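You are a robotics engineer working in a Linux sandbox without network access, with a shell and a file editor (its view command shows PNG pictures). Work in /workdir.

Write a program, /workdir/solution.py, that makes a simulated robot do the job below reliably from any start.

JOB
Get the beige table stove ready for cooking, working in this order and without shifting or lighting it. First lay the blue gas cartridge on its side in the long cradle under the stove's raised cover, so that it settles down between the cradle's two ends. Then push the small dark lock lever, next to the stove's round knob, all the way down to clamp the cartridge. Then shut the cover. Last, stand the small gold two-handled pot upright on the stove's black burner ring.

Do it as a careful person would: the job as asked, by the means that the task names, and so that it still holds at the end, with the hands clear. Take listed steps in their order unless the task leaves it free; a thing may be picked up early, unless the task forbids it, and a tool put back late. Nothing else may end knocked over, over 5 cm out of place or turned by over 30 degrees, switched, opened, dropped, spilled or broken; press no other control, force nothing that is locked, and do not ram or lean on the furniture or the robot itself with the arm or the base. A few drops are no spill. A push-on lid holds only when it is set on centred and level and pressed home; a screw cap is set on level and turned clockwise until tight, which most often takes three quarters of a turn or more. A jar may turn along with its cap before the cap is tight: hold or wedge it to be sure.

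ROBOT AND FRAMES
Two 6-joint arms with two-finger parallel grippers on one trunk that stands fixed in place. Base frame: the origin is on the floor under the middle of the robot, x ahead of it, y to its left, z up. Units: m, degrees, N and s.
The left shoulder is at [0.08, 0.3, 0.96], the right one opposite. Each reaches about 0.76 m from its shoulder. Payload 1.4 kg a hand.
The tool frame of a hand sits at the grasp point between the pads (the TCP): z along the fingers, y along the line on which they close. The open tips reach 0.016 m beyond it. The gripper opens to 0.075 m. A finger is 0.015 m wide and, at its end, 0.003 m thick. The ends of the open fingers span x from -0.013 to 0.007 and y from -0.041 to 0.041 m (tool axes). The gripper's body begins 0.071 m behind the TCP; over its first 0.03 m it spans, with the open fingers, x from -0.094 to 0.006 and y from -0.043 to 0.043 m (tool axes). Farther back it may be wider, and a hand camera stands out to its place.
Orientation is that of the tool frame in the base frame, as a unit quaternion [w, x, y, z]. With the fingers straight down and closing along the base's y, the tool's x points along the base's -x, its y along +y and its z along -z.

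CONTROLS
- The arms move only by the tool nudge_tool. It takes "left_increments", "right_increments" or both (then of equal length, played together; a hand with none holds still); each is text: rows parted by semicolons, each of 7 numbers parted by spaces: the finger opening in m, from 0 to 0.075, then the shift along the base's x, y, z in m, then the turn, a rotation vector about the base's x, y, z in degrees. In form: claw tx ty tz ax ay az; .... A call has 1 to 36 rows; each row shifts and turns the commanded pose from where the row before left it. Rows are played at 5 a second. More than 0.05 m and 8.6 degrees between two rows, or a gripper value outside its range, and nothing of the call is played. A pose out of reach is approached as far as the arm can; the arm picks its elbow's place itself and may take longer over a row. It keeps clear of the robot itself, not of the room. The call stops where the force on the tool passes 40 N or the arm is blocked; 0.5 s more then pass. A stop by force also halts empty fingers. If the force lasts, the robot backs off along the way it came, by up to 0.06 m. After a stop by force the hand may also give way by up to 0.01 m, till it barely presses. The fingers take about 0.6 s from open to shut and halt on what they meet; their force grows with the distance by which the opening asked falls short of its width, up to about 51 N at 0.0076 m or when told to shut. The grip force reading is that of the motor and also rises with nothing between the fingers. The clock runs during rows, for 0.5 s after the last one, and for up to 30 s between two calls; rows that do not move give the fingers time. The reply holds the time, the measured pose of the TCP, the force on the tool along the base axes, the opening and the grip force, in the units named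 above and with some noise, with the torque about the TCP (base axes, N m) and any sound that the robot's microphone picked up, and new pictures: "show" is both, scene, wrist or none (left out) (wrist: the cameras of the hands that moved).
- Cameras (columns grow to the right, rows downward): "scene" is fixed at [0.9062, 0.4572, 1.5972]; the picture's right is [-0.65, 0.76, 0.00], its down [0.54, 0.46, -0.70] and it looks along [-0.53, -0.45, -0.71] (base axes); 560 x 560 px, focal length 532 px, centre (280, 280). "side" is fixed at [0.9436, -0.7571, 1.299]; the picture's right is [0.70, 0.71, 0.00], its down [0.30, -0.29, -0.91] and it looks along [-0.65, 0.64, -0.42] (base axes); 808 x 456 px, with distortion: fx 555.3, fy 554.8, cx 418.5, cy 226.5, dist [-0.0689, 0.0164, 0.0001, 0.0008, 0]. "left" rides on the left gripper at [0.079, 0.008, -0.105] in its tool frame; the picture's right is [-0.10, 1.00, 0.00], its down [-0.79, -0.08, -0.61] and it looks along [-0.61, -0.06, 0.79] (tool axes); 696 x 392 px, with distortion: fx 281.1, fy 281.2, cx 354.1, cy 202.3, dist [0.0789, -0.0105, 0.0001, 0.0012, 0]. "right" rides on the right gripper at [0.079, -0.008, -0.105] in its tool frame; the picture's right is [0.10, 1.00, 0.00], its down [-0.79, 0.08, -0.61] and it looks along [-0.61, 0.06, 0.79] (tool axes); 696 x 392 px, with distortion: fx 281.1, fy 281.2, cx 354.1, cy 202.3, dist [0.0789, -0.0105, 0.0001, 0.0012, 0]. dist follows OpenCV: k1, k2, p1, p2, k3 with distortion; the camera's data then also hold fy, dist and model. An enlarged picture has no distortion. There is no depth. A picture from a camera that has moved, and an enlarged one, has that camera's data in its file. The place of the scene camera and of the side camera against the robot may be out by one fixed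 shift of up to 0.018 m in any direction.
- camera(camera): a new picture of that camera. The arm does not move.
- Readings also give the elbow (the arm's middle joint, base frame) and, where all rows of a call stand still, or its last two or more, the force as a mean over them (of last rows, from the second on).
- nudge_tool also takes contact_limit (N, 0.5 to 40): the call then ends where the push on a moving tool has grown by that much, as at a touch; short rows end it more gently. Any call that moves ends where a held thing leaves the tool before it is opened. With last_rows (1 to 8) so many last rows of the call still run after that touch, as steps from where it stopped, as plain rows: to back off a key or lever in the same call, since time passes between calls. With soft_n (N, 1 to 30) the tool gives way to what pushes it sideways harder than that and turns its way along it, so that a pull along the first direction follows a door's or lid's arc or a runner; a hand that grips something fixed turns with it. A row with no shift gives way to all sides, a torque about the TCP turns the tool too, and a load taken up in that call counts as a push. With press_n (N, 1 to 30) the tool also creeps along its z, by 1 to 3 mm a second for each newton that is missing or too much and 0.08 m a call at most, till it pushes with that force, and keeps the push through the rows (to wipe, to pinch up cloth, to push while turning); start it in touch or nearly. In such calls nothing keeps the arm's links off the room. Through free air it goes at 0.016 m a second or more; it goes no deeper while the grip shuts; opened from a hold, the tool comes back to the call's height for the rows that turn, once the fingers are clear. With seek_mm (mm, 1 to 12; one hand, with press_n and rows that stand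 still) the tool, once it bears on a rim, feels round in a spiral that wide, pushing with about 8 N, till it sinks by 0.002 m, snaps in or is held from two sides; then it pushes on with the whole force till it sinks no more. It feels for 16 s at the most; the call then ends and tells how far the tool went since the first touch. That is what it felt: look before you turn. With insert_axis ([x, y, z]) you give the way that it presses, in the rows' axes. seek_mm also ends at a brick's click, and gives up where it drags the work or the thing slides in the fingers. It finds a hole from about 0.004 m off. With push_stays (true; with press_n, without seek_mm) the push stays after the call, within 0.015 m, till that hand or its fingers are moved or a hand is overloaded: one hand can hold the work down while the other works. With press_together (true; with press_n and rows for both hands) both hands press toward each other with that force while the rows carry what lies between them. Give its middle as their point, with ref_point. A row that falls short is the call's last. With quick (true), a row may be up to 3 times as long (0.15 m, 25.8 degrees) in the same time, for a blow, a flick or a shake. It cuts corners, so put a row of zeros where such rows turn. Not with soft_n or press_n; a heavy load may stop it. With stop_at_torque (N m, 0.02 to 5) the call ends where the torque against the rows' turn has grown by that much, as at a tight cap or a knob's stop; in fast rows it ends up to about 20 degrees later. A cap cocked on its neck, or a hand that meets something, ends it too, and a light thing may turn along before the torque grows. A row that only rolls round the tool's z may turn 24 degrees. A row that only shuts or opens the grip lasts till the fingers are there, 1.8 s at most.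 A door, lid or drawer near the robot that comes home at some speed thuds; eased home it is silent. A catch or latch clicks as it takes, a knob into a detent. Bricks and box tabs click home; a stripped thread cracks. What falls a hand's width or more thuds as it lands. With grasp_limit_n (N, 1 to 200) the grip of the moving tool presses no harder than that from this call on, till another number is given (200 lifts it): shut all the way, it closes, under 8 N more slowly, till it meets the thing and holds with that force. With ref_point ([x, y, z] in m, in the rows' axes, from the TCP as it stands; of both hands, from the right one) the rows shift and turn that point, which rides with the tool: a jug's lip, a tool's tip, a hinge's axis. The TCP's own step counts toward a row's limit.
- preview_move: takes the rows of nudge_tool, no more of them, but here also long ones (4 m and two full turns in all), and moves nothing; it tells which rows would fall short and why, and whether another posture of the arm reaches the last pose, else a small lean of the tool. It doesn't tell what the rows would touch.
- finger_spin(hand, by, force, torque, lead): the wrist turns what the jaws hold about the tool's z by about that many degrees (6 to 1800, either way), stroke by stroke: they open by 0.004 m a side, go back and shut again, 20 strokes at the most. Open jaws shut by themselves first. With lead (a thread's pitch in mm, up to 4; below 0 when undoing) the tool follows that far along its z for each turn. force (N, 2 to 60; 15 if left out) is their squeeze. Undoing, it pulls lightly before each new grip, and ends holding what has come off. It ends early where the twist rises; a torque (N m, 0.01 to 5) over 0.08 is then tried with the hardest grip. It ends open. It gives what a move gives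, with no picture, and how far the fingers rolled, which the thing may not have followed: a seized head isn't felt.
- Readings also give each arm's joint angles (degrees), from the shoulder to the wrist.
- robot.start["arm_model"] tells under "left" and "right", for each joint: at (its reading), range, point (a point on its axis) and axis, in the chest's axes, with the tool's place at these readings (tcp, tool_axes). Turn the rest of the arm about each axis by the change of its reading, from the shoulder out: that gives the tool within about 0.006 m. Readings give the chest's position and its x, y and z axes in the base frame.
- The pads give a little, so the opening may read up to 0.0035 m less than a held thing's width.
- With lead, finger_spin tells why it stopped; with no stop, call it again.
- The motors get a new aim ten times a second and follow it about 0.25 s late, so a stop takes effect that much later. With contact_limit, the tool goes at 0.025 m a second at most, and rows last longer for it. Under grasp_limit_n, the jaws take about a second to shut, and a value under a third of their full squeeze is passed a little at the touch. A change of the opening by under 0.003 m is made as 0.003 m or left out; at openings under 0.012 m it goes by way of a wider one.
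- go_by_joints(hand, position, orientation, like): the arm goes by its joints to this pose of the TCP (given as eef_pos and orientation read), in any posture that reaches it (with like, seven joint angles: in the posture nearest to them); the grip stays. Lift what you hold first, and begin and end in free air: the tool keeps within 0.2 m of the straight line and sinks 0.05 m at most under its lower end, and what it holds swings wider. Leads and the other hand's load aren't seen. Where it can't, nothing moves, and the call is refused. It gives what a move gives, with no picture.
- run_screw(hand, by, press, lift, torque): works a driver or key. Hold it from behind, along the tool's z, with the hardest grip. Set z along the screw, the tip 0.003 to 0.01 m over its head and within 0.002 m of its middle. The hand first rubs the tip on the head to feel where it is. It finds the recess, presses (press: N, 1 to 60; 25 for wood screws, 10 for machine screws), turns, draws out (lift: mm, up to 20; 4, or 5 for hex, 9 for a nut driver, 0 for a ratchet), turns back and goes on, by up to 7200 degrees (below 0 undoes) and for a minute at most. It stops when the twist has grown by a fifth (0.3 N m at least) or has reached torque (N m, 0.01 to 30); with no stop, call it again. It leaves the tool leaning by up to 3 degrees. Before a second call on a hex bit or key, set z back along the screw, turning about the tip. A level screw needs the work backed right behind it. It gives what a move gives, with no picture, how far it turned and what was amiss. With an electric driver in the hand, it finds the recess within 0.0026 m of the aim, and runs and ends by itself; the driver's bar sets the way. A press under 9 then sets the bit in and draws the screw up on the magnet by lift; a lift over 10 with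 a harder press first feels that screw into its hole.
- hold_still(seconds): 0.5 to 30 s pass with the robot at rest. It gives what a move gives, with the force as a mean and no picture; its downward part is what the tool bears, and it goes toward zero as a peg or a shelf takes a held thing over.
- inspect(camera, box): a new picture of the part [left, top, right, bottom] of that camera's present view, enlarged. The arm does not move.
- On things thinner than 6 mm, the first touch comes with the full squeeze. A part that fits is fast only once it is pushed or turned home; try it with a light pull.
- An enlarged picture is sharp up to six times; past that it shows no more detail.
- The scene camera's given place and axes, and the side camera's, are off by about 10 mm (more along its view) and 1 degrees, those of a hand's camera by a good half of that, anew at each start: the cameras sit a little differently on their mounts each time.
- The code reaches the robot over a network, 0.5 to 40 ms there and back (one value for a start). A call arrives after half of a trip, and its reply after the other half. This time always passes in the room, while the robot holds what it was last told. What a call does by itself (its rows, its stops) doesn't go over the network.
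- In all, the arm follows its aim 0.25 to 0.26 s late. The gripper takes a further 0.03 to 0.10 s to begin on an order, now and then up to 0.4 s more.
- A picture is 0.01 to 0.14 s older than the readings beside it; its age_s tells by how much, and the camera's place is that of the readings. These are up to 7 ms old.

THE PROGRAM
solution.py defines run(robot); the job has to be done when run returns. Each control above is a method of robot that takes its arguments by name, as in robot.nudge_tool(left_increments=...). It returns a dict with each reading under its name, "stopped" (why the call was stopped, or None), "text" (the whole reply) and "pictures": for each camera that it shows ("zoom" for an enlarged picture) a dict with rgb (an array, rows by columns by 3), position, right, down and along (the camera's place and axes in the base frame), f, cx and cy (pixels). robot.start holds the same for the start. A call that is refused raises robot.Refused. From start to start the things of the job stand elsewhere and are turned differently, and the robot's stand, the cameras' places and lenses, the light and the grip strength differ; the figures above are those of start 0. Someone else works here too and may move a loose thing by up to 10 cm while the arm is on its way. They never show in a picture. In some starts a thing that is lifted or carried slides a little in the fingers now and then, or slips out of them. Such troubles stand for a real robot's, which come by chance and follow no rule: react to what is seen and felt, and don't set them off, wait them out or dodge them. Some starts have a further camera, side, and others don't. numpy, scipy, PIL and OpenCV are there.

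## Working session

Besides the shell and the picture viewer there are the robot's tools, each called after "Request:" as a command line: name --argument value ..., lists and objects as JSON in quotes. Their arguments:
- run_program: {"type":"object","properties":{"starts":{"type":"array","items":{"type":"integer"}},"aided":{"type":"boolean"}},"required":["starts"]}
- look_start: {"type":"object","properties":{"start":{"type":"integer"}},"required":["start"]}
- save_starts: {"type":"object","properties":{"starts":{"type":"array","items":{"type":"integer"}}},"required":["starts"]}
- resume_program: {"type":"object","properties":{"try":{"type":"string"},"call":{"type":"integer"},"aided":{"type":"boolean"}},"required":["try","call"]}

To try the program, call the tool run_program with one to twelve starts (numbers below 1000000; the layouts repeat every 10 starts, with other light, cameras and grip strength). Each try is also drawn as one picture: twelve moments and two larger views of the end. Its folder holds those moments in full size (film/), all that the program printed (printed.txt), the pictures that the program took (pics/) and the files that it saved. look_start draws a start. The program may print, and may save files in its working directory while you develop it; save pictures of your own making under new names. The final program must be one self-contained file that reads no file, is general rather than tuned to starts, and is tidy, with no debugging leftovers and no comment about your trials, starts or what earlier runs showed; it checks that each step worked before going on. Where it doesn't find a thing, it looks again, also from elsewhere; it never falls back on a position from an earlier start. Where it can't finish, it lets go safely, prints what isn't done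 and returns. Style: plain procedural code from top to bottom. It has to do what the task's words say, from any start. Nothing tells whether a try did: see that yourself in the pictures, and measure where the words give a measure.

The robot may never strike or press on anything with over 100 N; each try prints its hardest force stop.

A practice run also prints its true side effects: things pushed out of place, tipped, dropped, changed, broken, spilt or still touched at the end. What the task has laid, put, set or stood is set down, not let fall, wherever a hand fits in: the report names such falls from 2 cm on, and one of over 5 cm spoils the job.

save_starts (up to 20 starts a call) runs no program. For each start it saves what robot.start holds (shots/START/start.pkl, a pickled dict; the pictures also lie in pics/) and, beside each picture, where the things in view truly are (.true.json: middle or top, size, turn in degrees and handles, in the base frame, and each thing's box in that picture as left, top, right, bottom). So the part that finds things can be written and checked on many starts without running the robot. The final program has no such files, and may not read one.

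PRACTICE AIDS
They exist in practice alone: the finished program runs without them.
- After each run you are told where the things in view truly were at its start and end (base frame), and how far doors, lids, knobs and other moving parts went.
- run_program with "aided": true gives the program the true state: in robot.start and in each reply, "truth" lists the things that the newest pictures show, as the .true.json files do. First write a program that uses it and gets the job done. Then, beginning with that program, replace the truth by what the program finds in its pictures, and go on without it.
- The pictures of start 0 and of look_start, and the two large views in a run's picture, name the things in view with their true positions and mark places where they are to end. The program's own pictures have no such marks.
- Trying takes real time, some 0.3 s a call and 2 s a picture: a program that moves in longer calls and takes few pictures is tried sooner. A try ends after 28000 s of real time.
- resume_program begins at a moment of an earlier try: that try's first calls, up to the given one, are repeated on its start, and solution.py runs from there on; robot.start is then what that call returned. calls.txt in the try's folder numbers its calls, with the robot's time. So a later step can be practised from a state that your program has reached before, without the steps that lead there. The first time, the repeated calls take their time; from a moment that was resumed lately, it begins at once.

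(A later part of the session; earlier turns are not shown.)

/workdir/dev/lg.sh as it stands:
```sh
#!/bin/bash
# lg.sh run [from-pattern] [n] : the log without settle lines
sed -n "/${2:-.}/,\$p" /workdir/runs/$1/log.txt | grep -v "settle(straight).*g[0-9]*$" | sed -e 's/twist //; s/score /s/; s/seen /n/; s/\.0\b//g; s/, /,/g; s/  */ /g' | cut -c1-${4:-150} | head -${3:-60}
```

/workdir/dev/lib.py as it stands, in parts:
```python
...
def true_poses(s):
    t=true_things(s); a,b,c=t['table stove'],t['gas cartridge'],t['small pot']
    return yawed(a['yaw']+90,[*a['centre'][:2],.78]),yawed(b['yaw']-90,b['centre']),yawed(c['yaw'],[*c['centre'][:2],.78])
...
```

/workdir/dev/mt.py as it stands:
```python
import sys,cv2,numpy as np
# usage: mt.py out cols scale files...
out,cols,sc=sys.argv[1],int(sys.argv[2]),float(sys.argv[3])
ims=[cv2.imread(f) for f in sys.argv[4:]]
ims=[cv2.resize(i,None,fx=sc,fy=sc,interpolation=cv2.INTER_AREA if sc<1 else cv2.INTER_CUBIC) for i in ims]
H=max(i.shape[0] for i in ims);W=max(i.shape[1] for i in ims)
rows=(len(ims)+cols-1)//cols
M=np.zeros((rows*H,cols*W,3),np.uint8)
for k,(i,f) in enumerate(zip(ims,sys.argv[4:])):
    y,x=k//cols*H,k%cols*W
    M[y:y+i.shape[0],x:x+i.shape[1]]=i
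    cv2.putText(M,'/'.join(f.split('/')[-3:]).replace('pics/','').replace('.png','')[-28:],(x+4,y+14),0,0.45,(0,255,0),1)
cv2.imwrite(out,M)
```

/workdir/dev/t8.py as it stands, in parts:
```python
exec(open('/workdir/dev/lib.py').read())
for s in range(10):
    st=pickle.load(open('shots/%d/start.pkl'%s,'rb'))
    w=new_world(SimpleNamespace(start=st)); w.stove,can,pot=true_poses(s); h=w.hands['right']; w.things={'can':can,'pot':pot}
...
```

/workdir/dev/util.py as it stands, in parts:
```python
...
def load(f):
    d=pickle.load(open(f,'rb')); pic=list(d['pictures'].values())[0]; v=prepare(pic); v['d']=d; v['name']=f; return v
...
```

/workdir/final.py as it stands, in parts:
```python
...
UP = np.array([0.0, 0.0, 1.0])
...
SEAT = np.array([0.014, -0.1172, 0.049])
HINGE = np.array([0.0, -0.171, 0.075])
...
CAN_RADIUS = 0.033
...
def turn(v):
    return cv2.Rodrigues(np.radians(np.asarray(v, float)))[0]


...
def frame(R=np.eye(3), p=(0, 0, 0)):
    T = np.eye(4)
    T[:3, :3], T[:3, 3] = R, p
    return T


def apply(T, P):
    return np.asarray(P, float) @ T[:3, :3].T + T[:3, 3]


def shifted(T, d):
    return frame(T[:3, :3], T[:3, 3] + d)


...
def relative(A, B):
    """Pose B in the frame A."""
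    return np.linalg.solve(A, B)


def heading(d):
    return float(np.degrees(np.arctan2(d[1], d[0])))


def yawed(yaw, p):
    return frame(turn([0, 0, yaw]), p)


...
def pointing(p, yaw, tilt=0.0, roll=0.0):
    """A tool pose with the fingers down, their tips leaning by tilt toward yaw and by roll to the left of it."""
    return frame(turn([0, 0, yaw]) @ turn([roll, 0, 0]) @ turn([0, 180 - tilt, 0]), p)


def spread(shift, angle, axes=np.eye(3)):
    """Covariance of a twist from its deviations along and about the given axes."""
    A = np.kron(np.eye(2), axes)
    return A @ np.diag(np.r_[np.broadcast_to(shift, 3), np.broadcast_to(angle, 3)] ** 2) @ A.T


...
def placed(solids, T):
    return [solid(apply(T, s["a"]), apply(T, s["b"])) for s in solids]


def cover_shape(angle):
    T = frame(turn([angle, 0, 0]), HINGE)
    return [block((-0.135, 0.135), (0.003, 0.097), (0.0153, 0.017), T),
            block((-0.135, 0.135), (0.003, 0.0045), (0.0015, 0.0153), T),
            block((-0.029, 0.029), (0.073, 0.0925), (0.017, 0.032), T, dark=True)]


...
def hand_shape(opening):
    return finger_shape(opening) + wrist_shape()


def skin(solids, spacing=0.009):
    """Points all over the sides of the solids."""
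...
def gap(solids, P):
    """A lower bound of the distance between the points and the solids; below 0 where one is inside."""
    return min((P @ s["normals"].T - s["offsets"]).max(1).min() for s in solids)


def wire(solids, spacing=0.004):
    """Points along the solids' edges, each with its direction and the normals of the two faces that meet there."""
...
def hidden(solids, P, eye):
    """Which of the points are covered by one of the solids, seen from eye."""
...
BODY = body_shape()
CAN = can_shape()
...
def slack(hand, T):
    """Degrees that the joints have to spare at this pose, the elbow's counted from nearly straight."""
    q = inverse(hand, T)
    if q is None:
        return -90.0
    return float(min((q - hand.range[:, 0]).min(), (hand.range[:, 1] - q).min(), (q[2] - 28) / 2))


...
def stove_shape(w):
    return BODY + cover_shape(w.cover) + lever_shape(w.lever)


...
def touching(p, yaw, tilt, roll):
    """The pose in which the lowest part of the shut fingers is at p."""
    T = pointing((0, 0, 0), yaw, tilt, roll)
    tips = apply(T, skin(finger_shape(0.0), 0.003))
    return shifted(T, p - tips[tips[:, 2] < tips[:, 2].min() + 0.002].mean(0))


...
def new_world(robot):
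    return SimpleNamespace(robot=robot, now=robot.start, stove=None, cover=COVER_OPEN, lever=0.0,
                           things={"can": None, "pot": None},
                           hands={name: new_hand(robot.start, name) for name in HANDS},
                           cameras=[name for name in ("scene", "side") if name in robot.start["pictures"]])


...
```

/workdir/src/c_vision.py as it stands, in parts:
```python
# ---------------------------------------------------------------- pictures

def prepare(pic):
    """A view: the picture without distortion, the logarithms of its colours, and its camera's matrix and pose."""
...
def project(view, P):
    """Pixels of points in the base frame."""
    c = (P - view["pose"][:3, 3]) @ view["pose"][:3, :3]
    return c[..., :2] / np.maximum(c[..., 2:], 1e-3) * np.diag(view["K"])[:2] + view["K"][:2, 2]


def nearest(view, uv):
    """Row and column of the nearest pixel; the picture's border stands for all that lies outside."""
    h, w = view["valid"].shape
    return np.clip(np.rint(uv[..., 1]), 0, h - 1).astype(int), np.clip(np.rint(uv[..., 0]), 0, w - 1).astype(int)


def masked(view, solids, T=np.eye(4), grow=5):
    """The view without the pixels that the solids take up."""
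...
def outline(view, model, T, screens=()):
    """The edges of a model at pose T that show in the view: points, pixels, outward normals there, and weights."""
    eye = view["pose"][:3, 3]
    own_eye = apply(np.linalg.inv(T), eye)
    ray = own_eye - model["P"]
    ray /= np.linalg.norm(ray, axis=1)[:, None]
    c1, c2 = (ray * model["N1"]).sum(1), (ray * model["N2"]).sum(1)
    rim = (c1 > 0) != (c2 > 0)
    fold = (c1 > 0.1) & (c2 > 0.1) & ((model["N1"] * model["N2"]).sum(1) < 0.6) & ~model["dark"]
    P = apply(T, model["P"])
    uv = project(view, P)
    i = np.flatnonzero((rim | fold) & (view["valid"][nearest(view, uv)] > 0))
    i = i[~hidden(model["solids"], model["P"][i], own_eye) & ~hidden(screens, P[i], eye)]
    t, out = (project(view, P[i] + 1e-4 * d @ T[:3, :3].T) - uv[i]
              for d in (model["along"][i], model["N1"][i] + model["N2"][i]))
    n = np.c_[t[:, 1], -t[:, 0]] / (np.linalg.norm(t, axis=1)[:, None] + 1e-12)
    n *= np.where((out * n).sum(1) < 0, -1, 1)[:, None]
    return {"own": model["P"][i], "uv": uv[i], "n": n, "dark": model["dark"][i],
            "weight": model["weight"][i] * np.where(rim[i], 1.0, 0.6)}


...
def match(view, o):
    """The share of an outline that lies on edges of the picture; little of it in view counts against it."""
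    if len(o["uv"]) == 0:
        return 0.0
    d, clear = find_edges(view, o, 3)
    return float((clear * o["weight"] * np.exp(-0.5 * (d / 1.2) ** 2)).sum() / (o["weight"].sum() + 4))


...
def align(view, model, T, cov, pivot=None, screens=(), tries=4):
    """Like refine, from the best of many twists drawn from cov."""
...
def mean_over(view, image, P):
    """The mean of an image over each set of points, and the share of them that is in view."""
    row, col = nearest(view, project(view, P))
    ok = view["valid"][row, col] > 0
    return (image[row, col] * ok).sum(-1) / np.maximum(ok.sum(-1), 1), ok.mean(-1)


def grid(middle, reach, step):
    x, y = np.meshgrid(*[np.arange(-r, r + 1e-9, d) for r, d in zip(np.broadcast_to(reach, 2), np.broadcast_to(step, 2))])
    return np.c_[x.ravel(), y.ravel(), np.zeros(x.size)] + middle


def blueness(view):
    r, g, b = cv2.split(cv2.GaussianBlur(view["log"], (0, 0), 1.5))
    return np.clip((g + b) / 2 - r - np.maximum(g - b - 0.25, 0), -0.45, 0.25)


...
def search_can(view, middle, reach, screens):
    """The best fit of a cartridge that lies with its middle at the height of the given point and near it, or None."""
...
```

View /workdir/v.png

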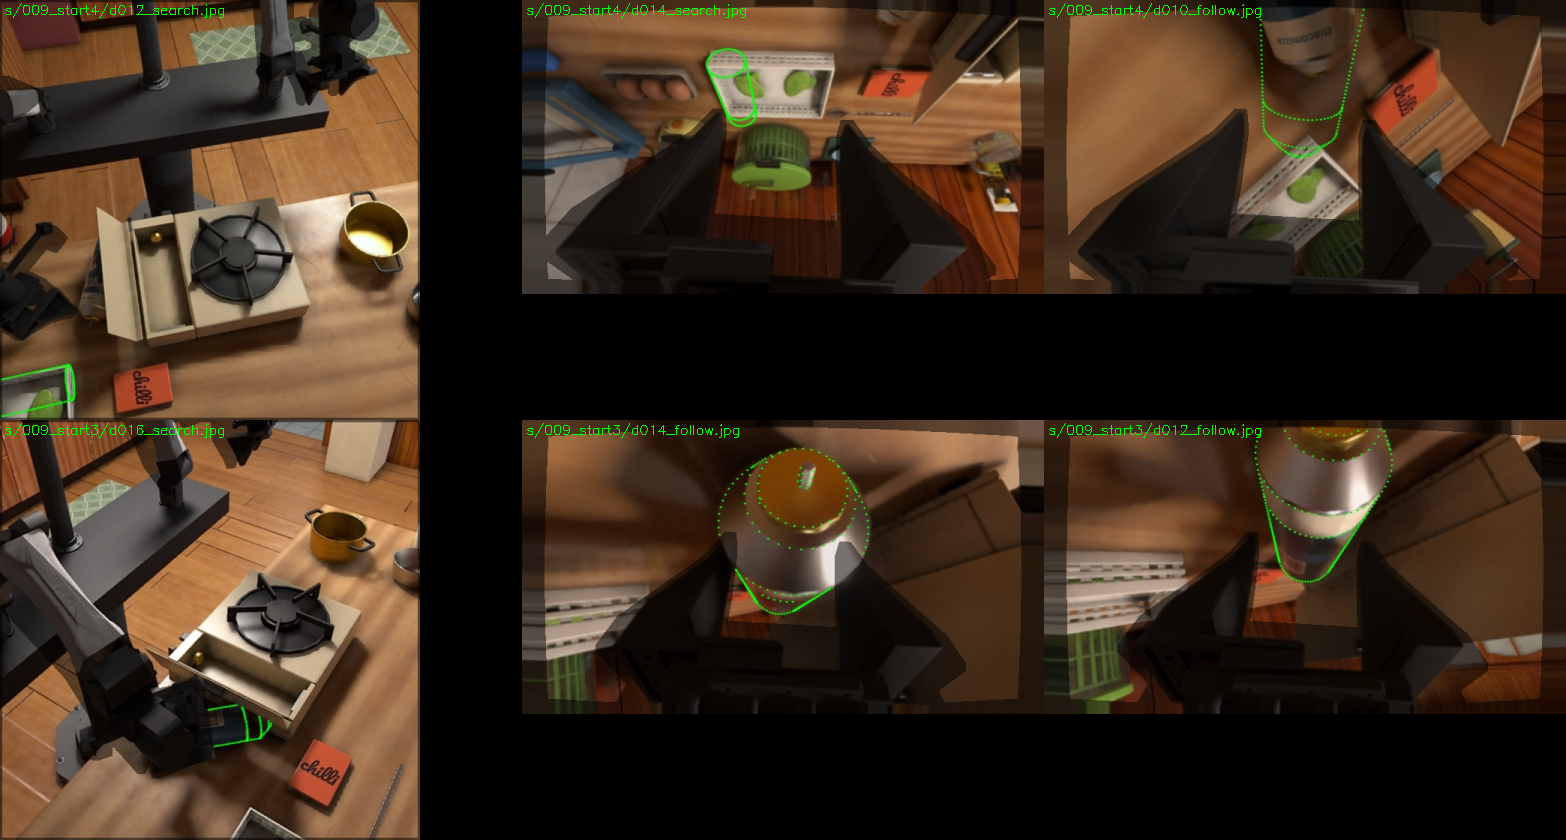

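```bash
cd /workdir; python3 - <<'E'
s=open('src/c_vision.py').read()
s=s.replace('''    return {"own": model["P"][i], "uv": uv[i], "n": n, "dark": model["dark"][i],
''','''    return {"own": model["P"][i], "along": model["along"][i], "uv": uv[i], "n": n, "dark": model["dark"][i],
''')
open('src/c_vision.py','w').write(s)
E
cat > dev/t9.py <<'E'
exec(open('/workdir/dev/lib.py').read())
def feats(view,T,screens,middle,reach):
    model=wire(CAN,0.003); o=outline(view,model,T,screens); c=np.abs(o['along'][:,0])<0.95
    sub=lambda m:{k:v[m] for k,v in o.items()}
    bare=masked(view,screens,grow=2); red=view['log'][...,0]
    lab=apply(T,grid((-0.028,0,0),(0.05,0.012),0.006)); 
    r,sh=mean_over(bare,red,lab); b,_=mean_over(bare,blueness(view),lab)
    row,col=nearest(bare,project(bare,grid(middle,0.2,0.01))); ok=bare['valid'][row,col]>0
    return 'rings %.2f/%d sides %.2f/%d red %.2f blue %.2f (table %.2f) share %.1f'%(match(view,sub(c)),o['weight'][c].sum(),match(view,sub(~c)),o['weight'][~c].sum(),r-np.median(red[row,col][ok]),b,np.median(blueness(view)[row,col][ok]),sh)
fs=sorted(glob.glob('runs/00[5-9]*/s0*.pkl'))
fs=[f for f in fs if 'start3' not in f or int(f[-7:-4])<30]
for f in fs:
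    view,middle,reach,stove=pickle.load(open(f,'rb')); view['log']=view['log'].astype(np.float32); view['kept']={}
    if middle[2]-stove[2,3]<0.01: continue
    screens=placed(BODY+cover_shape(115),stove)
    fit=search_can(view,middle,reach,screens)
    if fit is None: print(f,None); continue
    U=relative(stove,fit.pose)
    print(f[5:-4],view['log'].shape[1],np.round(U[:2,3]*1000),'%4d s%.2f c%.2f'%(heading(U[:3,0]),fit.score,fit.colour),feats(view,fit.pose,screens,middle,reach))
E
python3 dev/t9.py
```

```text
005_start1/s004 560 [  24. -300.]  168 s0.61 c0.50 rings 0.43/75 sides 0.78/64 red -0.48 blue 0.23 (table -0.45) share 0.3
005_start1/s006 696 [  19. -301.]  168 s0.74 c0.40 rings 0.68/128 sides 0.78/114 red -0.46 blue 0.15 (table -0.45) share 1.0
006_start1/s004 560 [  24. -300.]  168 s0.61 c0.50 rings 0.42/75 sides 0.78/64 red -0.48 blue 0.23 (table -0.45) share 0.3
006_start1/s006 696 [  19. -301.]  168 s0.75 c0.40 rings 0.69/127 sides 0.79/114 red -0.47 blue 0.15 (table -0.45) share 1.0
006_start1/s018 560 [  40. -258.]  163 s0.53 c0.32 rings 0.38/50 sides 0.71/30 red -0.78 blue 0.13 (table -0.45) share 0.2
006_start1/s020 696 [  42. -265.]  169 s0.60 c0.33 rings 0.54/30 sides 0.60/62 red -1.10 blue 0.13 (table -0.45) share 0.8
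006_start1/s040 560 [ -47. -320.] -178 s0.66 c0.30 rings 0.56/65 sides 0.73/50 red 0.10 blue 0.07 (table -0.45) share 0.4
006_start1/s042 696 [ -57. -319.] -178 s0.72 c0.46 rings 0.61/125 sides 0.82/110 red -0.05 blue 0.05 (table -0.45) share 1.0
009_start0/s006 560 [  28. -338.]   -3 s0.65 c0.40 rings 0.55/78 sides 0.73/64 red -5.05 blue 0.00 (table -0.45) share 0.0
009_start0/s008 696 [ -16. -338.]  175 s0.67 c0.54 rings 0.48/90 sides 0.81/101 red -0.47 blue 0.25 (table -0.45) share 1.0
009_start3/s006 560 [   0. -285.] -137 s0.67 c0.39 rings 0.56/117 sides 0.75/114 red -0.83 blue 0.07 (table -0.33) share 1.0
009_start3/s008 696 [  -6. -285.] -137 s0.57 c0.32 rings 0.54/116 sides 0.59/114 red -0.60 blue -0.08 (table -0.45) share 1.0
009_start3/s016 560 [  26. -218.]   44 s0.51 c0.24 rings 0.42/60 sides 0.59/47 red -0.96 blue 0.03 (table -0.36) share 0.4
009_start3/s018 696 [ -10. -278.] -137 s0.57 c0.28 rings 0.57/58 sides 0.54/98 red -0.75 blue -0.08 (table -0.45) share 1.0
009_start3/s026 560 [  45. -202.] -137 s0.48 c0.22 rings 0.40/32 sides 0.49/72 red -1.18 blue 0.03 (table -0.36) share 0.4
009_start3/s028 696 [ -45. -281.] -137 s0.58 c0.24 rings 0.53/25 sides 0.57/74 red -0.52 blue -0.18 (table -0.45) share 1.0
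009_start4/s006 560 [  18. -258.]  139 s0.74 c0.35 rings 0.61/35 sides 0.77/67 red -0.74 blue 0.01 (table -0.45) share 0.9
009_start4/s008 696 [  31. -279.]  -41 s0.65 c0.32 rings 0.60/144 sides 0.70/101 red -0.78 blue 0.01 (table -0.45) share 1.0
009_start4/s012 560 [ 177. -419.]  -89 s0.55 c0.27 rings 0.60/52 sides 0.49/85 red -0.20 blue -0.14 (table -0.45) share 1.0
009_start4/s014 696 [ 235. -514.]    0 s0.40 c0.21 rings 0.31/110 sides 0.48/101 red 0.12 blue -0.16 (table -0.45) share 1.0
```

```bash
cd /workdir; dev/lg.sh 009_start0 room_view 200 130 | grep -v " look \|set_grip" | cut -c1-130 | head -70; rm -f v.png; python3 dev/mt.py v.png 3 0.6 runs/009_start0/d008_search.jpg runs/009_start0/d010_follow.jpg runs/009_start0/d*can_in_cradle.jpg runs/009_start0/d*_lever.jpg runs/009_start0/d*_cover.jpg runs/009_start0/d*pot_on_ring.jpg
```

```text
 #5 room_view s0.72 n1462 odd 0.8 [7.1,-3,-2] [0.2,0.5,0.1] -> 
 #6 search s0.65 colour 0.40 n142 [28.3,-337.8,33.5] h-3.6 p0.1
 t35.3 r locate(travel) n5 d[148.1,10.4,7.2] -> [-124.4,-327.4,270.3] h175 p-22 F[-7.7,0,-5.5] w0.0750 g0
 #8 search s0.67 colour 0.54 n192 [-15.7,-337.8,42.6] h175.4 p-0.2
 = plan_can_grasp [ 1.e+00 -6.e-03 2.e+01 0.e+00]
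 t42.1 r take(travel) n7 d[103.1,-4.7,-151.4] -> [-8.3,-336.5,117.8] h176 p-20.9 F[-8.9,-0.7,-0.9] w0.0750 g0
 #10 follow s0.69 n136 odd 1.8 [3.2,1.5,-6] [-0,-0.5,-0.1] -> [-12.5,-336.3,36.5] h175.3 p-0.5
 = follow True
 #12 follow s0.70 n163 odd 0.6 [0.8,-0.7,-1.1] [-0,-0.6,0] -> [-11.7,-337,35.4] h175.3 p-0.6
 = follow True
 #14 follow s0.50 n154 odd 2.3 [-1.9,2,-4.3] [0.2,2.6,1.7] -> [-13.6,-334.9,31.1] h177.1 p2.6
 = follow True
 = take True
 t58.4 r lift_can(straight) n5 d[-0,0.1,45] -> [-22.7,-334.9,51.7] h176.9 p-15.4 F[8.7,-1.4,-5.3] w0.0654 g51
 #16 check_grip s0.46 n119 odd 1.3 [-0.7,0.1,2.6] [-0.3,-0.8,-1.7] -> [-28.6,-334.6,53.1] h175.3 p3.4
 t61.1 r lay_in_cradle(travel) n2 d[22.6,3.3,21.6] -> [2.2,-333.3,75.9] h-179.1 p-19.5 F[-8.6,0.7,-4.7] w0.0654 g50
 t67.3 r lay_in_cradle(travel) n18 d[16,215.4,51.1] -> [25.6,-115.9,137.3] h-177.2 p-19.8 F[-8.2,-3.1,-3.4] w0.0654 g51
 #18 check_grip s0.47 n119 odd 0.1 [0.1,0,-0.1] [0.1,0.1,-0] -> [18.2,-116.8,140.1] h-178.4 p-0.7
 #20 check_grip s0.51 n126 odd 0.5 [1.6,0,-0.2] [-0.1,-0.9,0.1] -> [15,-116.9,118.6] h-179.8 p-1.1
 #22 check_grip s0.50 n127 odd 1.3 [-0.5,0.7,-2.1] [0.2,-2.4,1] -> [9.7,-116.7,91.3] h-178.9 p-2.3
 t86.1 r let_go(straight) n7 d[-41.7,0.1,36.6] -> [26.3,-115.8,90.9] h179.1 p-16.8 F[-10,-3.2,-2.5] w0.0682 g0
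 t87.7 r let_go(straight) n4 d[-12.1,-2,52.7] -> [12.6,-116.9,150.3] h180 p-15.3 F[-4.4,-1.2,0.6] w0.0682 g0
 t90.1 r can_in_cradle(travel) n8 d[-69.1,-1,29.1] -> [-56,-116.3,173.3] h-179.3 p-18.9 F[9.7,4.6,3.1] w0.0682 g0
 #24 can_in_cradle s0.47 n237 odd 1.4 [-3.8,-0.1,4.1] [-0,2.1,-1] -> [10.2,-117.2,53.1] h179 p2.1
 = can_in_cradle True
 t97.3 r lock_lever(travel) n20 d[-100.3,31.9,-42.4] -> [-153.5,-86.3,130.7] h-90.4 p-0.7 F[2.9,3.4,1.1] w0.0682 g0
 t108.1 r lock_lever(press_down) n8 d[0,0,-28.1] -> [-152.7,-85,60] h-90 p0.1 F[-0.8,0.7,6.1] w0.0000 g35
 t109.4 r lock_lever(press_down) n4 d[0,0,-12.3] -> [-153,-84.5,48.6] h-89.9 p0.1 F[-1.9,0.6,5.3] w0.0000 g34
 t110.3 r lock_lever(press_down) n2 d[0,0,-6] -> [-153,-84.4,48] h-89.9 p0.5 F[-1.1,-0.1,7.9] w0.0000 g35
 t111.2 r lock_lever(press_down) n2 d[0,0,-6] -> [-153,-84.7,44] h-89.9 p0.6 F[-2.7,-1.2,9.5] w0.0000 g34
 t112.2 r lock_lever(press_down) n2 d[0,0,-6] -> [-152.9,-84.2,43.1] h-89.7 p1 F[-4.5,-1,13.4] w0.0000 g35
 t113.9 r lock_lever(press_down) n6 d[0,0,58.3] -> [-157.4,-89.6,72.2] h-89.8 p1.6 F[0.1,-0.1,-4.2] w0.0000 g34
 t115.5 r lock_lever(travel) n5 d[-52.3,-6,55.9] -> [-203.4,-90.6,134.3] h-115.9 p-15.8 F[2.5,3.2,0.9] w0.0750 g0
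 = lever_depth 0.029
 t123.7 r shut_cover(travel) n18 d[137,-147,52.7] -> [-73.5,-241.4,190.6] h-179.7 p-15.6 F[2.7,2.2,2.7] w0.0750 g0
 t134 r shut_cover(straight) n21 d[-1.4,144.1,-14.7] -> [-70,-95.2,121.9] h179.8 p-14.9 F[-0.4,-0.8,2.7] w0.0000 g34 | heard: thud
 t135.1 r shut_cover(press_down) n3 d[0,0,-9.9] -> [-71.4,-95,113.2] h180 p-14.6 F[2.5,0.3,3.8] w0.0000 g35
 t136 r shut_cover(press_down) n2 d[0,0,-6] -> [-71.4,-94.6,112.8] h180 p-14.6 F[4.4,2.6,8] w0.0000 g35
 t137 r shut_cover(press_down) n2 d[0,0,15.9] -> [-73.7,-96.2,114.6] h179.9 p-14.1 F[-7.4,-3.6,-2.5] w0.0000 g35
 t138.4 r shut_cover(travel) n4 d[-12.2,-20.5,95] -> [-84.9,-116.1,204.1] h179.7 p-19.4 F[9,3.9,1.4] w0.0750 g0
 = cover_angle 0
 t143.9 r park(travel) n10 d[-184.1,-220.9,59.3] -> [-267.2,-333.9,265.5] h169.7 p-21.2 F[0.6,0.2,0.2] w0.0750 g0
 #32 room_view s0.70 n1163 odd 0.6 [5.2,0.5,-1.5] [0,0.4,0.2] -> 
 #33 search s0.62 colour 0.38 n525 [-59.8,361,-4.1] h167 p-1.1
 t148.9 l locate(travel) n1 d[22.6,-1.9,9] -> [-244.9,335.6,269.1] h-171.8 p-22 F[-2.6,-1.6,-2.4] w0.0750 g0
 #35 search s0.61 colour 0.42 n511 [-48.5,363.7,-8.4] h167.1 p0.3
 = plan_pot 
 t163.3 l take(travel) n9 d[203,98.7,-138.4] -> [-34.1,430.1,127.5] h167.1 p-28.3 F[-6.2,-4,-1.2] w0.0450 g0
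 #37 follow s0.58 n278 odd 2.9 [-6.5,-2,8.2] [0.7,0.8,-0.5] -> [-55,361.7,-0.1] h166.6 p0.9
 = follow True
 #39 follow s0.52 n320 odd 0.9 [0.9,-1,0.8] [-0,0.6,1.3] -> [-54.1,360.8,0.7] h167.9 p0.5
 = follow True
 #41 follow s0.55 n262 odd 0.6 [-1.7,-0.3,-1] [-0.2,0,-0.3] -> [-55.9,360.4,-0.3] h167.6 p-0
 = follow True
 = take True
 t178.5 l place_pot(straight) n3 d[0.1,0,35] -> [-50.9,426.7,72.6] h168.9 p-24.5 F[0.1,0.6,-5.7] w0.0056 g52
 #43 check_grip s0.54 n255 odd 1.7 [5.5,-1.6,-1.3] [-0.6,-0.4,1.1] -> [-61.7,357.3,13.9] h168.6 p2.6
 t185.4 l place_pot(travel) n17 d[29,-311.6,139.4] -> [-21.9,119.3,216.3] h-166.1 p-27.5 F[-12.1,7.3,-8.4] w0.0056 g51
 #45 check_grip s0.52 n257 odd 0.5 [0.6,-0.1,-1] [-0.6,0.3,-0.2] -> [2.8,57.6,154] h-164.3 p-0
 #47 check_grip s0.51 n259 odd 0.3 [0.3,-0.2,-0.3] [-0.2,-0.1,0] -> [-0.4,47.8,124.6] h-162.6 p0.9
 t196.7 l let_go(straight) n5 d[-1.1,0.7,32.3] -> [-22.7,109.3,220.6] h-163.2 p-29 F[-10.2,6.3,-5.5] w0.0446 g0
 t197.8 l let_go(straight) n3 d[-4.3,2.4,36] -> [-27.4,112.8,256.8] h-163.6 p-28.3 F[-9.1,5.5,-4.7] w0.0446 g0
 t199.8 l pot_on_ring(travel) n6 d[-42.5,-26.2,13.1] -> [-69.7,87.4,263.7] h152 p-20.9 F[-5,3.9,-4.4] w0.0446 g0
 #49 pot_on_ring s0.54 n319 odd 0.5 [3.2,-1.1,-0.5] [0.6,0.6,-0] -> [3.2,46.9,114.5] h-0.4 p-0.6
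 = pot_on_ring True
 t205.4 l park(travel) n11 d[-204.9,252.8,-0] -> [-266.6,337.9,262.5] h-171 p-20.8 F[3,-2.5,2.9] w0.0446 g0
cpu 70
```

View /workdir/v.png

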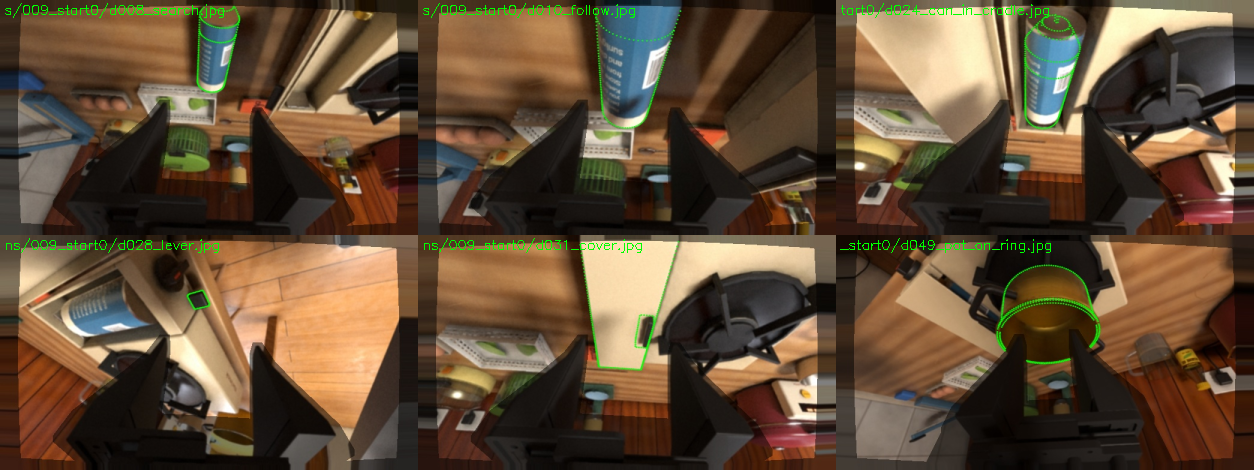

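```bash
cd /workdir; df -h . | tail -1; cat > dev/t10.py <<'E'
exec(open('/workdir/dev/lib.py').read())
def surface(view,T,xs,screens):
    eye=view['pose'][:3,3]; own=apply(np.linalg.inv(T),eye)
    t=np.arctan2(own[2],own[1])+np.radians(np.arange(-40,41,10))
    P=apply(T,[(x,CAN_RADIUS*np.cos(a),CAN_RADIUS*np.sin(a)) for x in xs for a in t])
    row,col=nearest(view,project(view,P)); ok=(view['valid'][row,col]>0)&~hidden(screens,P,eye)
    if ok.mean()<0.2: return np.full(2,np.nan)
    c=view['log'][row[ok],col[ok]]
    return np.array([np.median(c[:,0]),np.median((c[:,1]+c[:,2])/2-c[:,0])])
def table(view,T):
    row,col=nearest(view,project(view,grid(T[:3,3]-CAN_RADIUS*UP,0.15,0.01))); ok=view['valid'][row,col]>0
    c=view['log'][row[ok],col[ok]]; return np.array([np.median(c[:,0]),np.median((c[:,1]+c[:,2])/2-c[:,0])])
def rep(view,T,screens):
    lab,near,band=(surface(view,T,np.arange(a,b,0.003),screens) for a,b in ((-0.085,0.03),(0.005,0.031),(0.041,0.057))); tb=table(view,T)
    return 'band-near red %5.2f blue %5.2f | band-table blue %5.2f | label-table red %5.2f blue %5.2f'%(*(band-near),band[1]-tb[1],*(lab-tb))
model=wire(CAN,0.003)
if __name__=='__main__':
  for s in range(20):
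    st=pickle.load(open('shots/%d/start.pkl'%s,'rb')); stove,can,pot=true_poses(s); screens=placed(BODY+cover_shape(115),stove)
    for cam in ('scene',):
        v=prepare(st['pictures'][cam]); f=align(v,wire(BODY+cover_shape(115)),stove,spread(0.015,1.0),v['pose'][:3,3]); v['pose']=stove@relative(f.pose,v['pose'])
        f=align(v,model,can,spread((0.006,0.004,0.004),(0.1,1,2),can[:3,:3]),None,screens)
        g=max((align(v,model,can@yawed(180,(d,0,0)),spread((0.012,0.004,0.004),(0.1,1,2),can[:3,:3]),None,screens) for d in (-0.055,-0.03,0)),key=lambda f:f.score)
        print(s,'%.2f'%f.score,rep(v,f.pose,screens),'|| %.2f'%g.score,re.sub('[a-z-]{4,}| red|  +',' ',rep(v,g.pose,screens)))
E
python3 dev/t10.py
```

```text
/dev/vda        252G  1.9G   80G   3% /
0 0.64 band-near red  1.11 blue -0.63 | band-table blue  0.11 | label-table red -0.71 blue  0.74 || 0.64    0.05   -0.11 |     0.60 |    -0.72   0.72
1 0.61 band-near red   nan blue   nan | band-table blue   nan | label-table red -0.66 blue  0.58 || 0.53    0.03   0.02 |     0.53 |    -0.65   0.62
2 0.66 band-near red  0.88 blue -0.43 | band-table blue  0.23 | label-table red -0.46 blue  0.69 || 0.56    -0.16   0.18 |     0.81 |    -0.31   0.58
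3 0.66 band-near red  1.05 blue -0.49 | band-table blue  0.14 | label-table red -0.53 blue  0.42 || 0.54    -0.42   0.32 |     0.45 |    -0.35   0.36
4 0.71 band-near red  1.25 blue -0.28 | band-table blue  0.23 | label-table red -0.90 blue  0.38 || 0.73    nan   nan |     nan |    -0.84   0.29
5 0.64 band-near red  0.48 blue -0.62 | band-table blue  0.14 | label-table red -0.67 blue  0.84 || 0.56    0.03   -0.93 |     -0.03 |    -0.59   0.83
6 0.57 band-near red  0.47 blue -0.15 | band-table blue  0.09 | label-table red -0.54 blue  0.26 || 0.51    -0.01   0.19 |     0.51 |    -0.55   0.28
7 0.57 band-near red  0.65 blue -0.39 | band-table blue -0.02 | label-table red -0.52 blue  0.34 || 0.53    -0.10   -0.15 |     0.19 |    -0.53   0.30
8 0.74 band-near red   nan blue   nan | band-table blue   nan | label-table red -0.76 blue  0.60 || 0.68    -0.13   0.19 |     0.66 |    -0.68   0.51
9 0.53 band-near red  0.40 blue  0.04 | band-table blue  0.17 | label-table red -0.47 blue  0.31 || 0.48    -0.06   0.23 |     0.72 |    -0.34   0.33
10 0.64 band-near red  0.84 blue -0.40 | band-table blue  0.26 | label-table red -0.17 blue  0.65 || 0.56    -0.22   0.23 |     0.75 |    -0.13   0.49
11 0.59 band-near red   nan blue   nan | band-table blue   nan | label-table red -0.69 blue  0.57 || 0.52    0.02   0.01 |     0.54 |    -0.70   0.65
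12 0.67 band-near red  0.85 blue -0.53 | band-table blue  0.25 | label-table red -0.49 blue  0.79 || 0.60    -0.19   0.23 |     0.88 |    -0.46   0.66
13 0.72 band-near red  0.69 blue -0.56 | band-table blue  0.11 | label-table red -0.71 blue  0.45 || 0.66    -0.31   0.25 |     0.44 |    -0.58   0.37
14 0.73 band-near red  1.26 blue -0.53 | band-table blue  0.14 | label-table red -0.95 blue  0.63 || 0.79    nan   nan |     nan |    -0.83   0.33
15 0.61 band-near red  0.46 blue -0.36 | band-table blue  0.06 | label-table red -0.55 blue  0.65 || 0.56    -0.13   0.18 |     0.81 |    -0.43   0.47
16 0.62 band-near red  0.67 blue -0.38 | band-table blue  0.09 | label-table red -0.45 blue  0.43 || 0.50    -0.08   0.30 |     0.59 |    -0.36   0.29
17 0.58 band-near red  0.49 blue -0.35 | band-table blue  0.08 | label-table red -0.46 blue  0.47 || 0.45    -0.02   0.00 |     0.43 |    -0.44   0.38
18 0.77 band-near red  0.95 blue -0.50 | band-table blue  0.09 | label-table red -0.74 blue  0.61 || 0.63    -0.12   0.15 |     0.85 |    -0.67   0.69
19 0.75 band-near red   nan blue   nan | band-table blue   nan | label-table red -1.06 blue  0.42 || 0.48    0.44   -0.71 |     -0.23 |    -0.84   0.43
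```

```bash
cd /workdir; cat > dev/t11.py <<'E'
exec(open('/workdir/dev/lib.py').read())
def edge_pose(a,x,tilt,rmin,op=0.022):
    T=pointing(apply(frame(turn([a,0,0]),HINGE),(x,0.097,0.016)),0,tilt,np.clip(0.6*(a-90),rmin,15))
    return T@frame(p=(0,-op/2,-0.002))
for s in (0,1,4):
    st=pickle.load(open('shots/%d/start.pkl'%s,'rb'))
    w=new_world(SimpleNamespace(start=st)); w.stove,can,pot=true_poses(s); h=w.hands['right']
    pts=skin(hand_shape(0.022)); body=BODY+placed(CAN,yawed(180,SEAT*[0,1,1]))
    for x,tilt,rmin in product((-0.08,-0.11),(20,32),(-20,-28)):
        A=(108,80,60,45,30,15,0)
        print(s,x,tilt,rmin,[round(slack(h,w.stove@edge_pose(a,x,tilt,rmin))) for a in A],round(1000*gap(body,apply(edge_pose(0,x,tilt,rmin),pts))),round(1000*gap(body,apply(shifted(edge_pose(0,x,tilt,rmin),(0,0.012,0.003)),pts[pts[:,2]<-0.01]))), round(1000*gap(cover_shape(0),apply(edge_pose(0,x,tilt,rmin),pts[pts[:,1]<0]))))
E
python3 dev/t11.py; cat > dev/t12.py <<'E'
exec(open('/workdir/dev/lib.py').read())
pts=skin(hand_shape(0.0))
for s in (0,1,4):
    st=pickle.load(open('shots/%d/start.pkl'%s,'rb'))
    w=new_world(SimpleNamespace(start=st)); w.stove,can,pot=true_poses(s); h=w.hands['right']; th=placed(stove_shape(w),w.stove)
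    for y in (-0.2005,-0.22):
        res=[]
        for x,(yaw,tilt,roll) in product((0,-0.06,0.06),[(-90,-30,0),(-90,-40,0),(-60,-30,15),(-45,-20,30),(0,10,50),(0,10,60),(30,30,50),(60,50,30),(90,65,0)]):
            T=w.stove@touching(np.array([x,y+0.004,0.066]),yaw,tilt,roll)
            res.append((round(1000*gap(th,apply(T,pts))),x,yaw,tilt,roll,round(min(slack(h,T),slack(h,shifted(T,(0,-0.08,0.03)))))))
        print(s,y,[r for r in sorted(res,reverse=True) if r[-1]>3][:6])
E
python3 dev/t12.py
```

```text
0 -0.08 20 -20 [34, 28, 21, 19, 19, 19, 20] 4 11 0
0 -0.08 20 -28 [34, 28, 21, 12, 11, 13, 16] 5 7 -1
0 -0.08 32 -20 [42, 36, 31, 29, 29, 29, 29] 5 12 -1
0 -0.08 32 -28 [42, 36, 31, 27, 26, 25, 26] 5 8 0
0 -0.11 20 -20 [38, 32, 23, 21, 22, 24, 25] 2 14 0
0 -0.11 20 -28 [38, 32, 23, 15, 14, 16, 19] 2 11 -1
0 -0.11 32 -20 [45, 39, 34, 33, 32, 32, 33] 4 14 -1
0 -0.11 32 -28 [45, 39, 34, 30, 29, 29, 29] 4 11 0
1 -0.08 20 -20 [44, 30, 18, 16, 17, 20, 23] 4 11 0
1 -0.08 20 -28 [44, 30, 18, 8, 8, 9, 13] 5 7 -1
1 -0.08 32 -20 [46, 42, 31, 29, 30, 32, 32] 5 12 -1
1 -0.08 32 -28 [46, 42, 31, 21, 21, 23, 26] 5 8 0
1 -0.11 20 -20 [44, 30, 18, 16, 17, 20, 24] 2 14 0
1 -0.11 20 -28 [44, 30, 18, 8, 8, 10, 13] 2 11 -1
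1 -0.11 32 -20 [42, 41, 29, 27, 28, 31, 34] 4 14 -1
1 -0.11 32 -28 [42, 41, 29, 19, 19, 21, 25] 4 11 0
4 -0.08 20 -20 [33, 24, 13, 9, 9, 10, 11] 4 11 0
4 -0.08 20 -28 [33, 24, 13, -1, -5, -5, 0] 5 7 -1
4 -0.08 32 -20 [40, 32, 26, 23, 22, 21, 22] 5 12 -1
4 -0.08 32 -28 [40, 32, 26, 19, 17, 17, 17] 5 8 0
4 -0.11 20 -20 [37, 28, 16, 13, 13, 15, 17] 2 14 0
4 -0.11 20 -28 [37, 28, 16, 4, 2, 4, 7] 2 11 -1
4 -0.11 32 -20 [44, 36, 29, 26, 25, 25, 26] 4 14 -1
4 -0.11 32 -28 [44, 36, 29, 23, 21, 21, 21] 4 11 0
0 -0.2005 [(-1, 0, -90, -40, 0, 20), (-1, -0.06, 0, 10, 50, 27), (-1, -0.06, -90, -40, 0, 19), (-4, 0, -90, -30, 0, 13), (-4, -0.06, -60, -30, 15, 13), (-4, -0.06, -90, -30, 0, 23)]
0 -0.22 [(11, -0.06, 30, 30, 50, 11), (9, -0.06, 0, 10, 50, 24), (4, 0, -90, -30, 0, 10), (4, -0.06, -90, -30, 0, 20), (2, 0, 0, 10, 50, 11), (-1, 0, -90, -40, 0, 19)]
1 -0.2005 [(0, 0.06, 30, 30, 50, 22), (-1, 0.06, 90, 65, 0, 8), (-1, 0.06, 0, 10, 60, 30), (-1, 0.06, 0, 10, 50, 27), (-1, 0.06, -45, -20, 30, 25), (-1, 0.06, -60, -30, 15, 16)]
1 -0.22 [(11, 0.06, 0, 10, 50, 25), (11, -0.06, 30, 30, 50, 32), (9, 0.06, 30, 30, 50, 21), (9, -0.06, 0, 10, 50, 37), (5, 0, 30, 30, 50, 28), (4, 0.06, -90, -30, 0, 24)]
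4 -0.2005 [(-1, 0, -90, -40, 0, 12), (-1, -0.06, 90, 65, 0, 7), (-1, -0.06, 0, 10, 50, 30), (-1, -0.06, -90, -40, 0, 10), (-4, 0, 30, 30, 50, 12), (-4, 0, -90, -30, 0, 18)]
4 -0.22 [(11, -0.06, 30, 30, 50, 24), (9, -0.06, 0, 10, 50, 29), (5, 0, 30, 30, 50, 10), (4, 0, -90, -30, 0, 17), (4, -0.06, -90, -30, 0, 26), (2, 0, 0, 10, 50, 17)]
```

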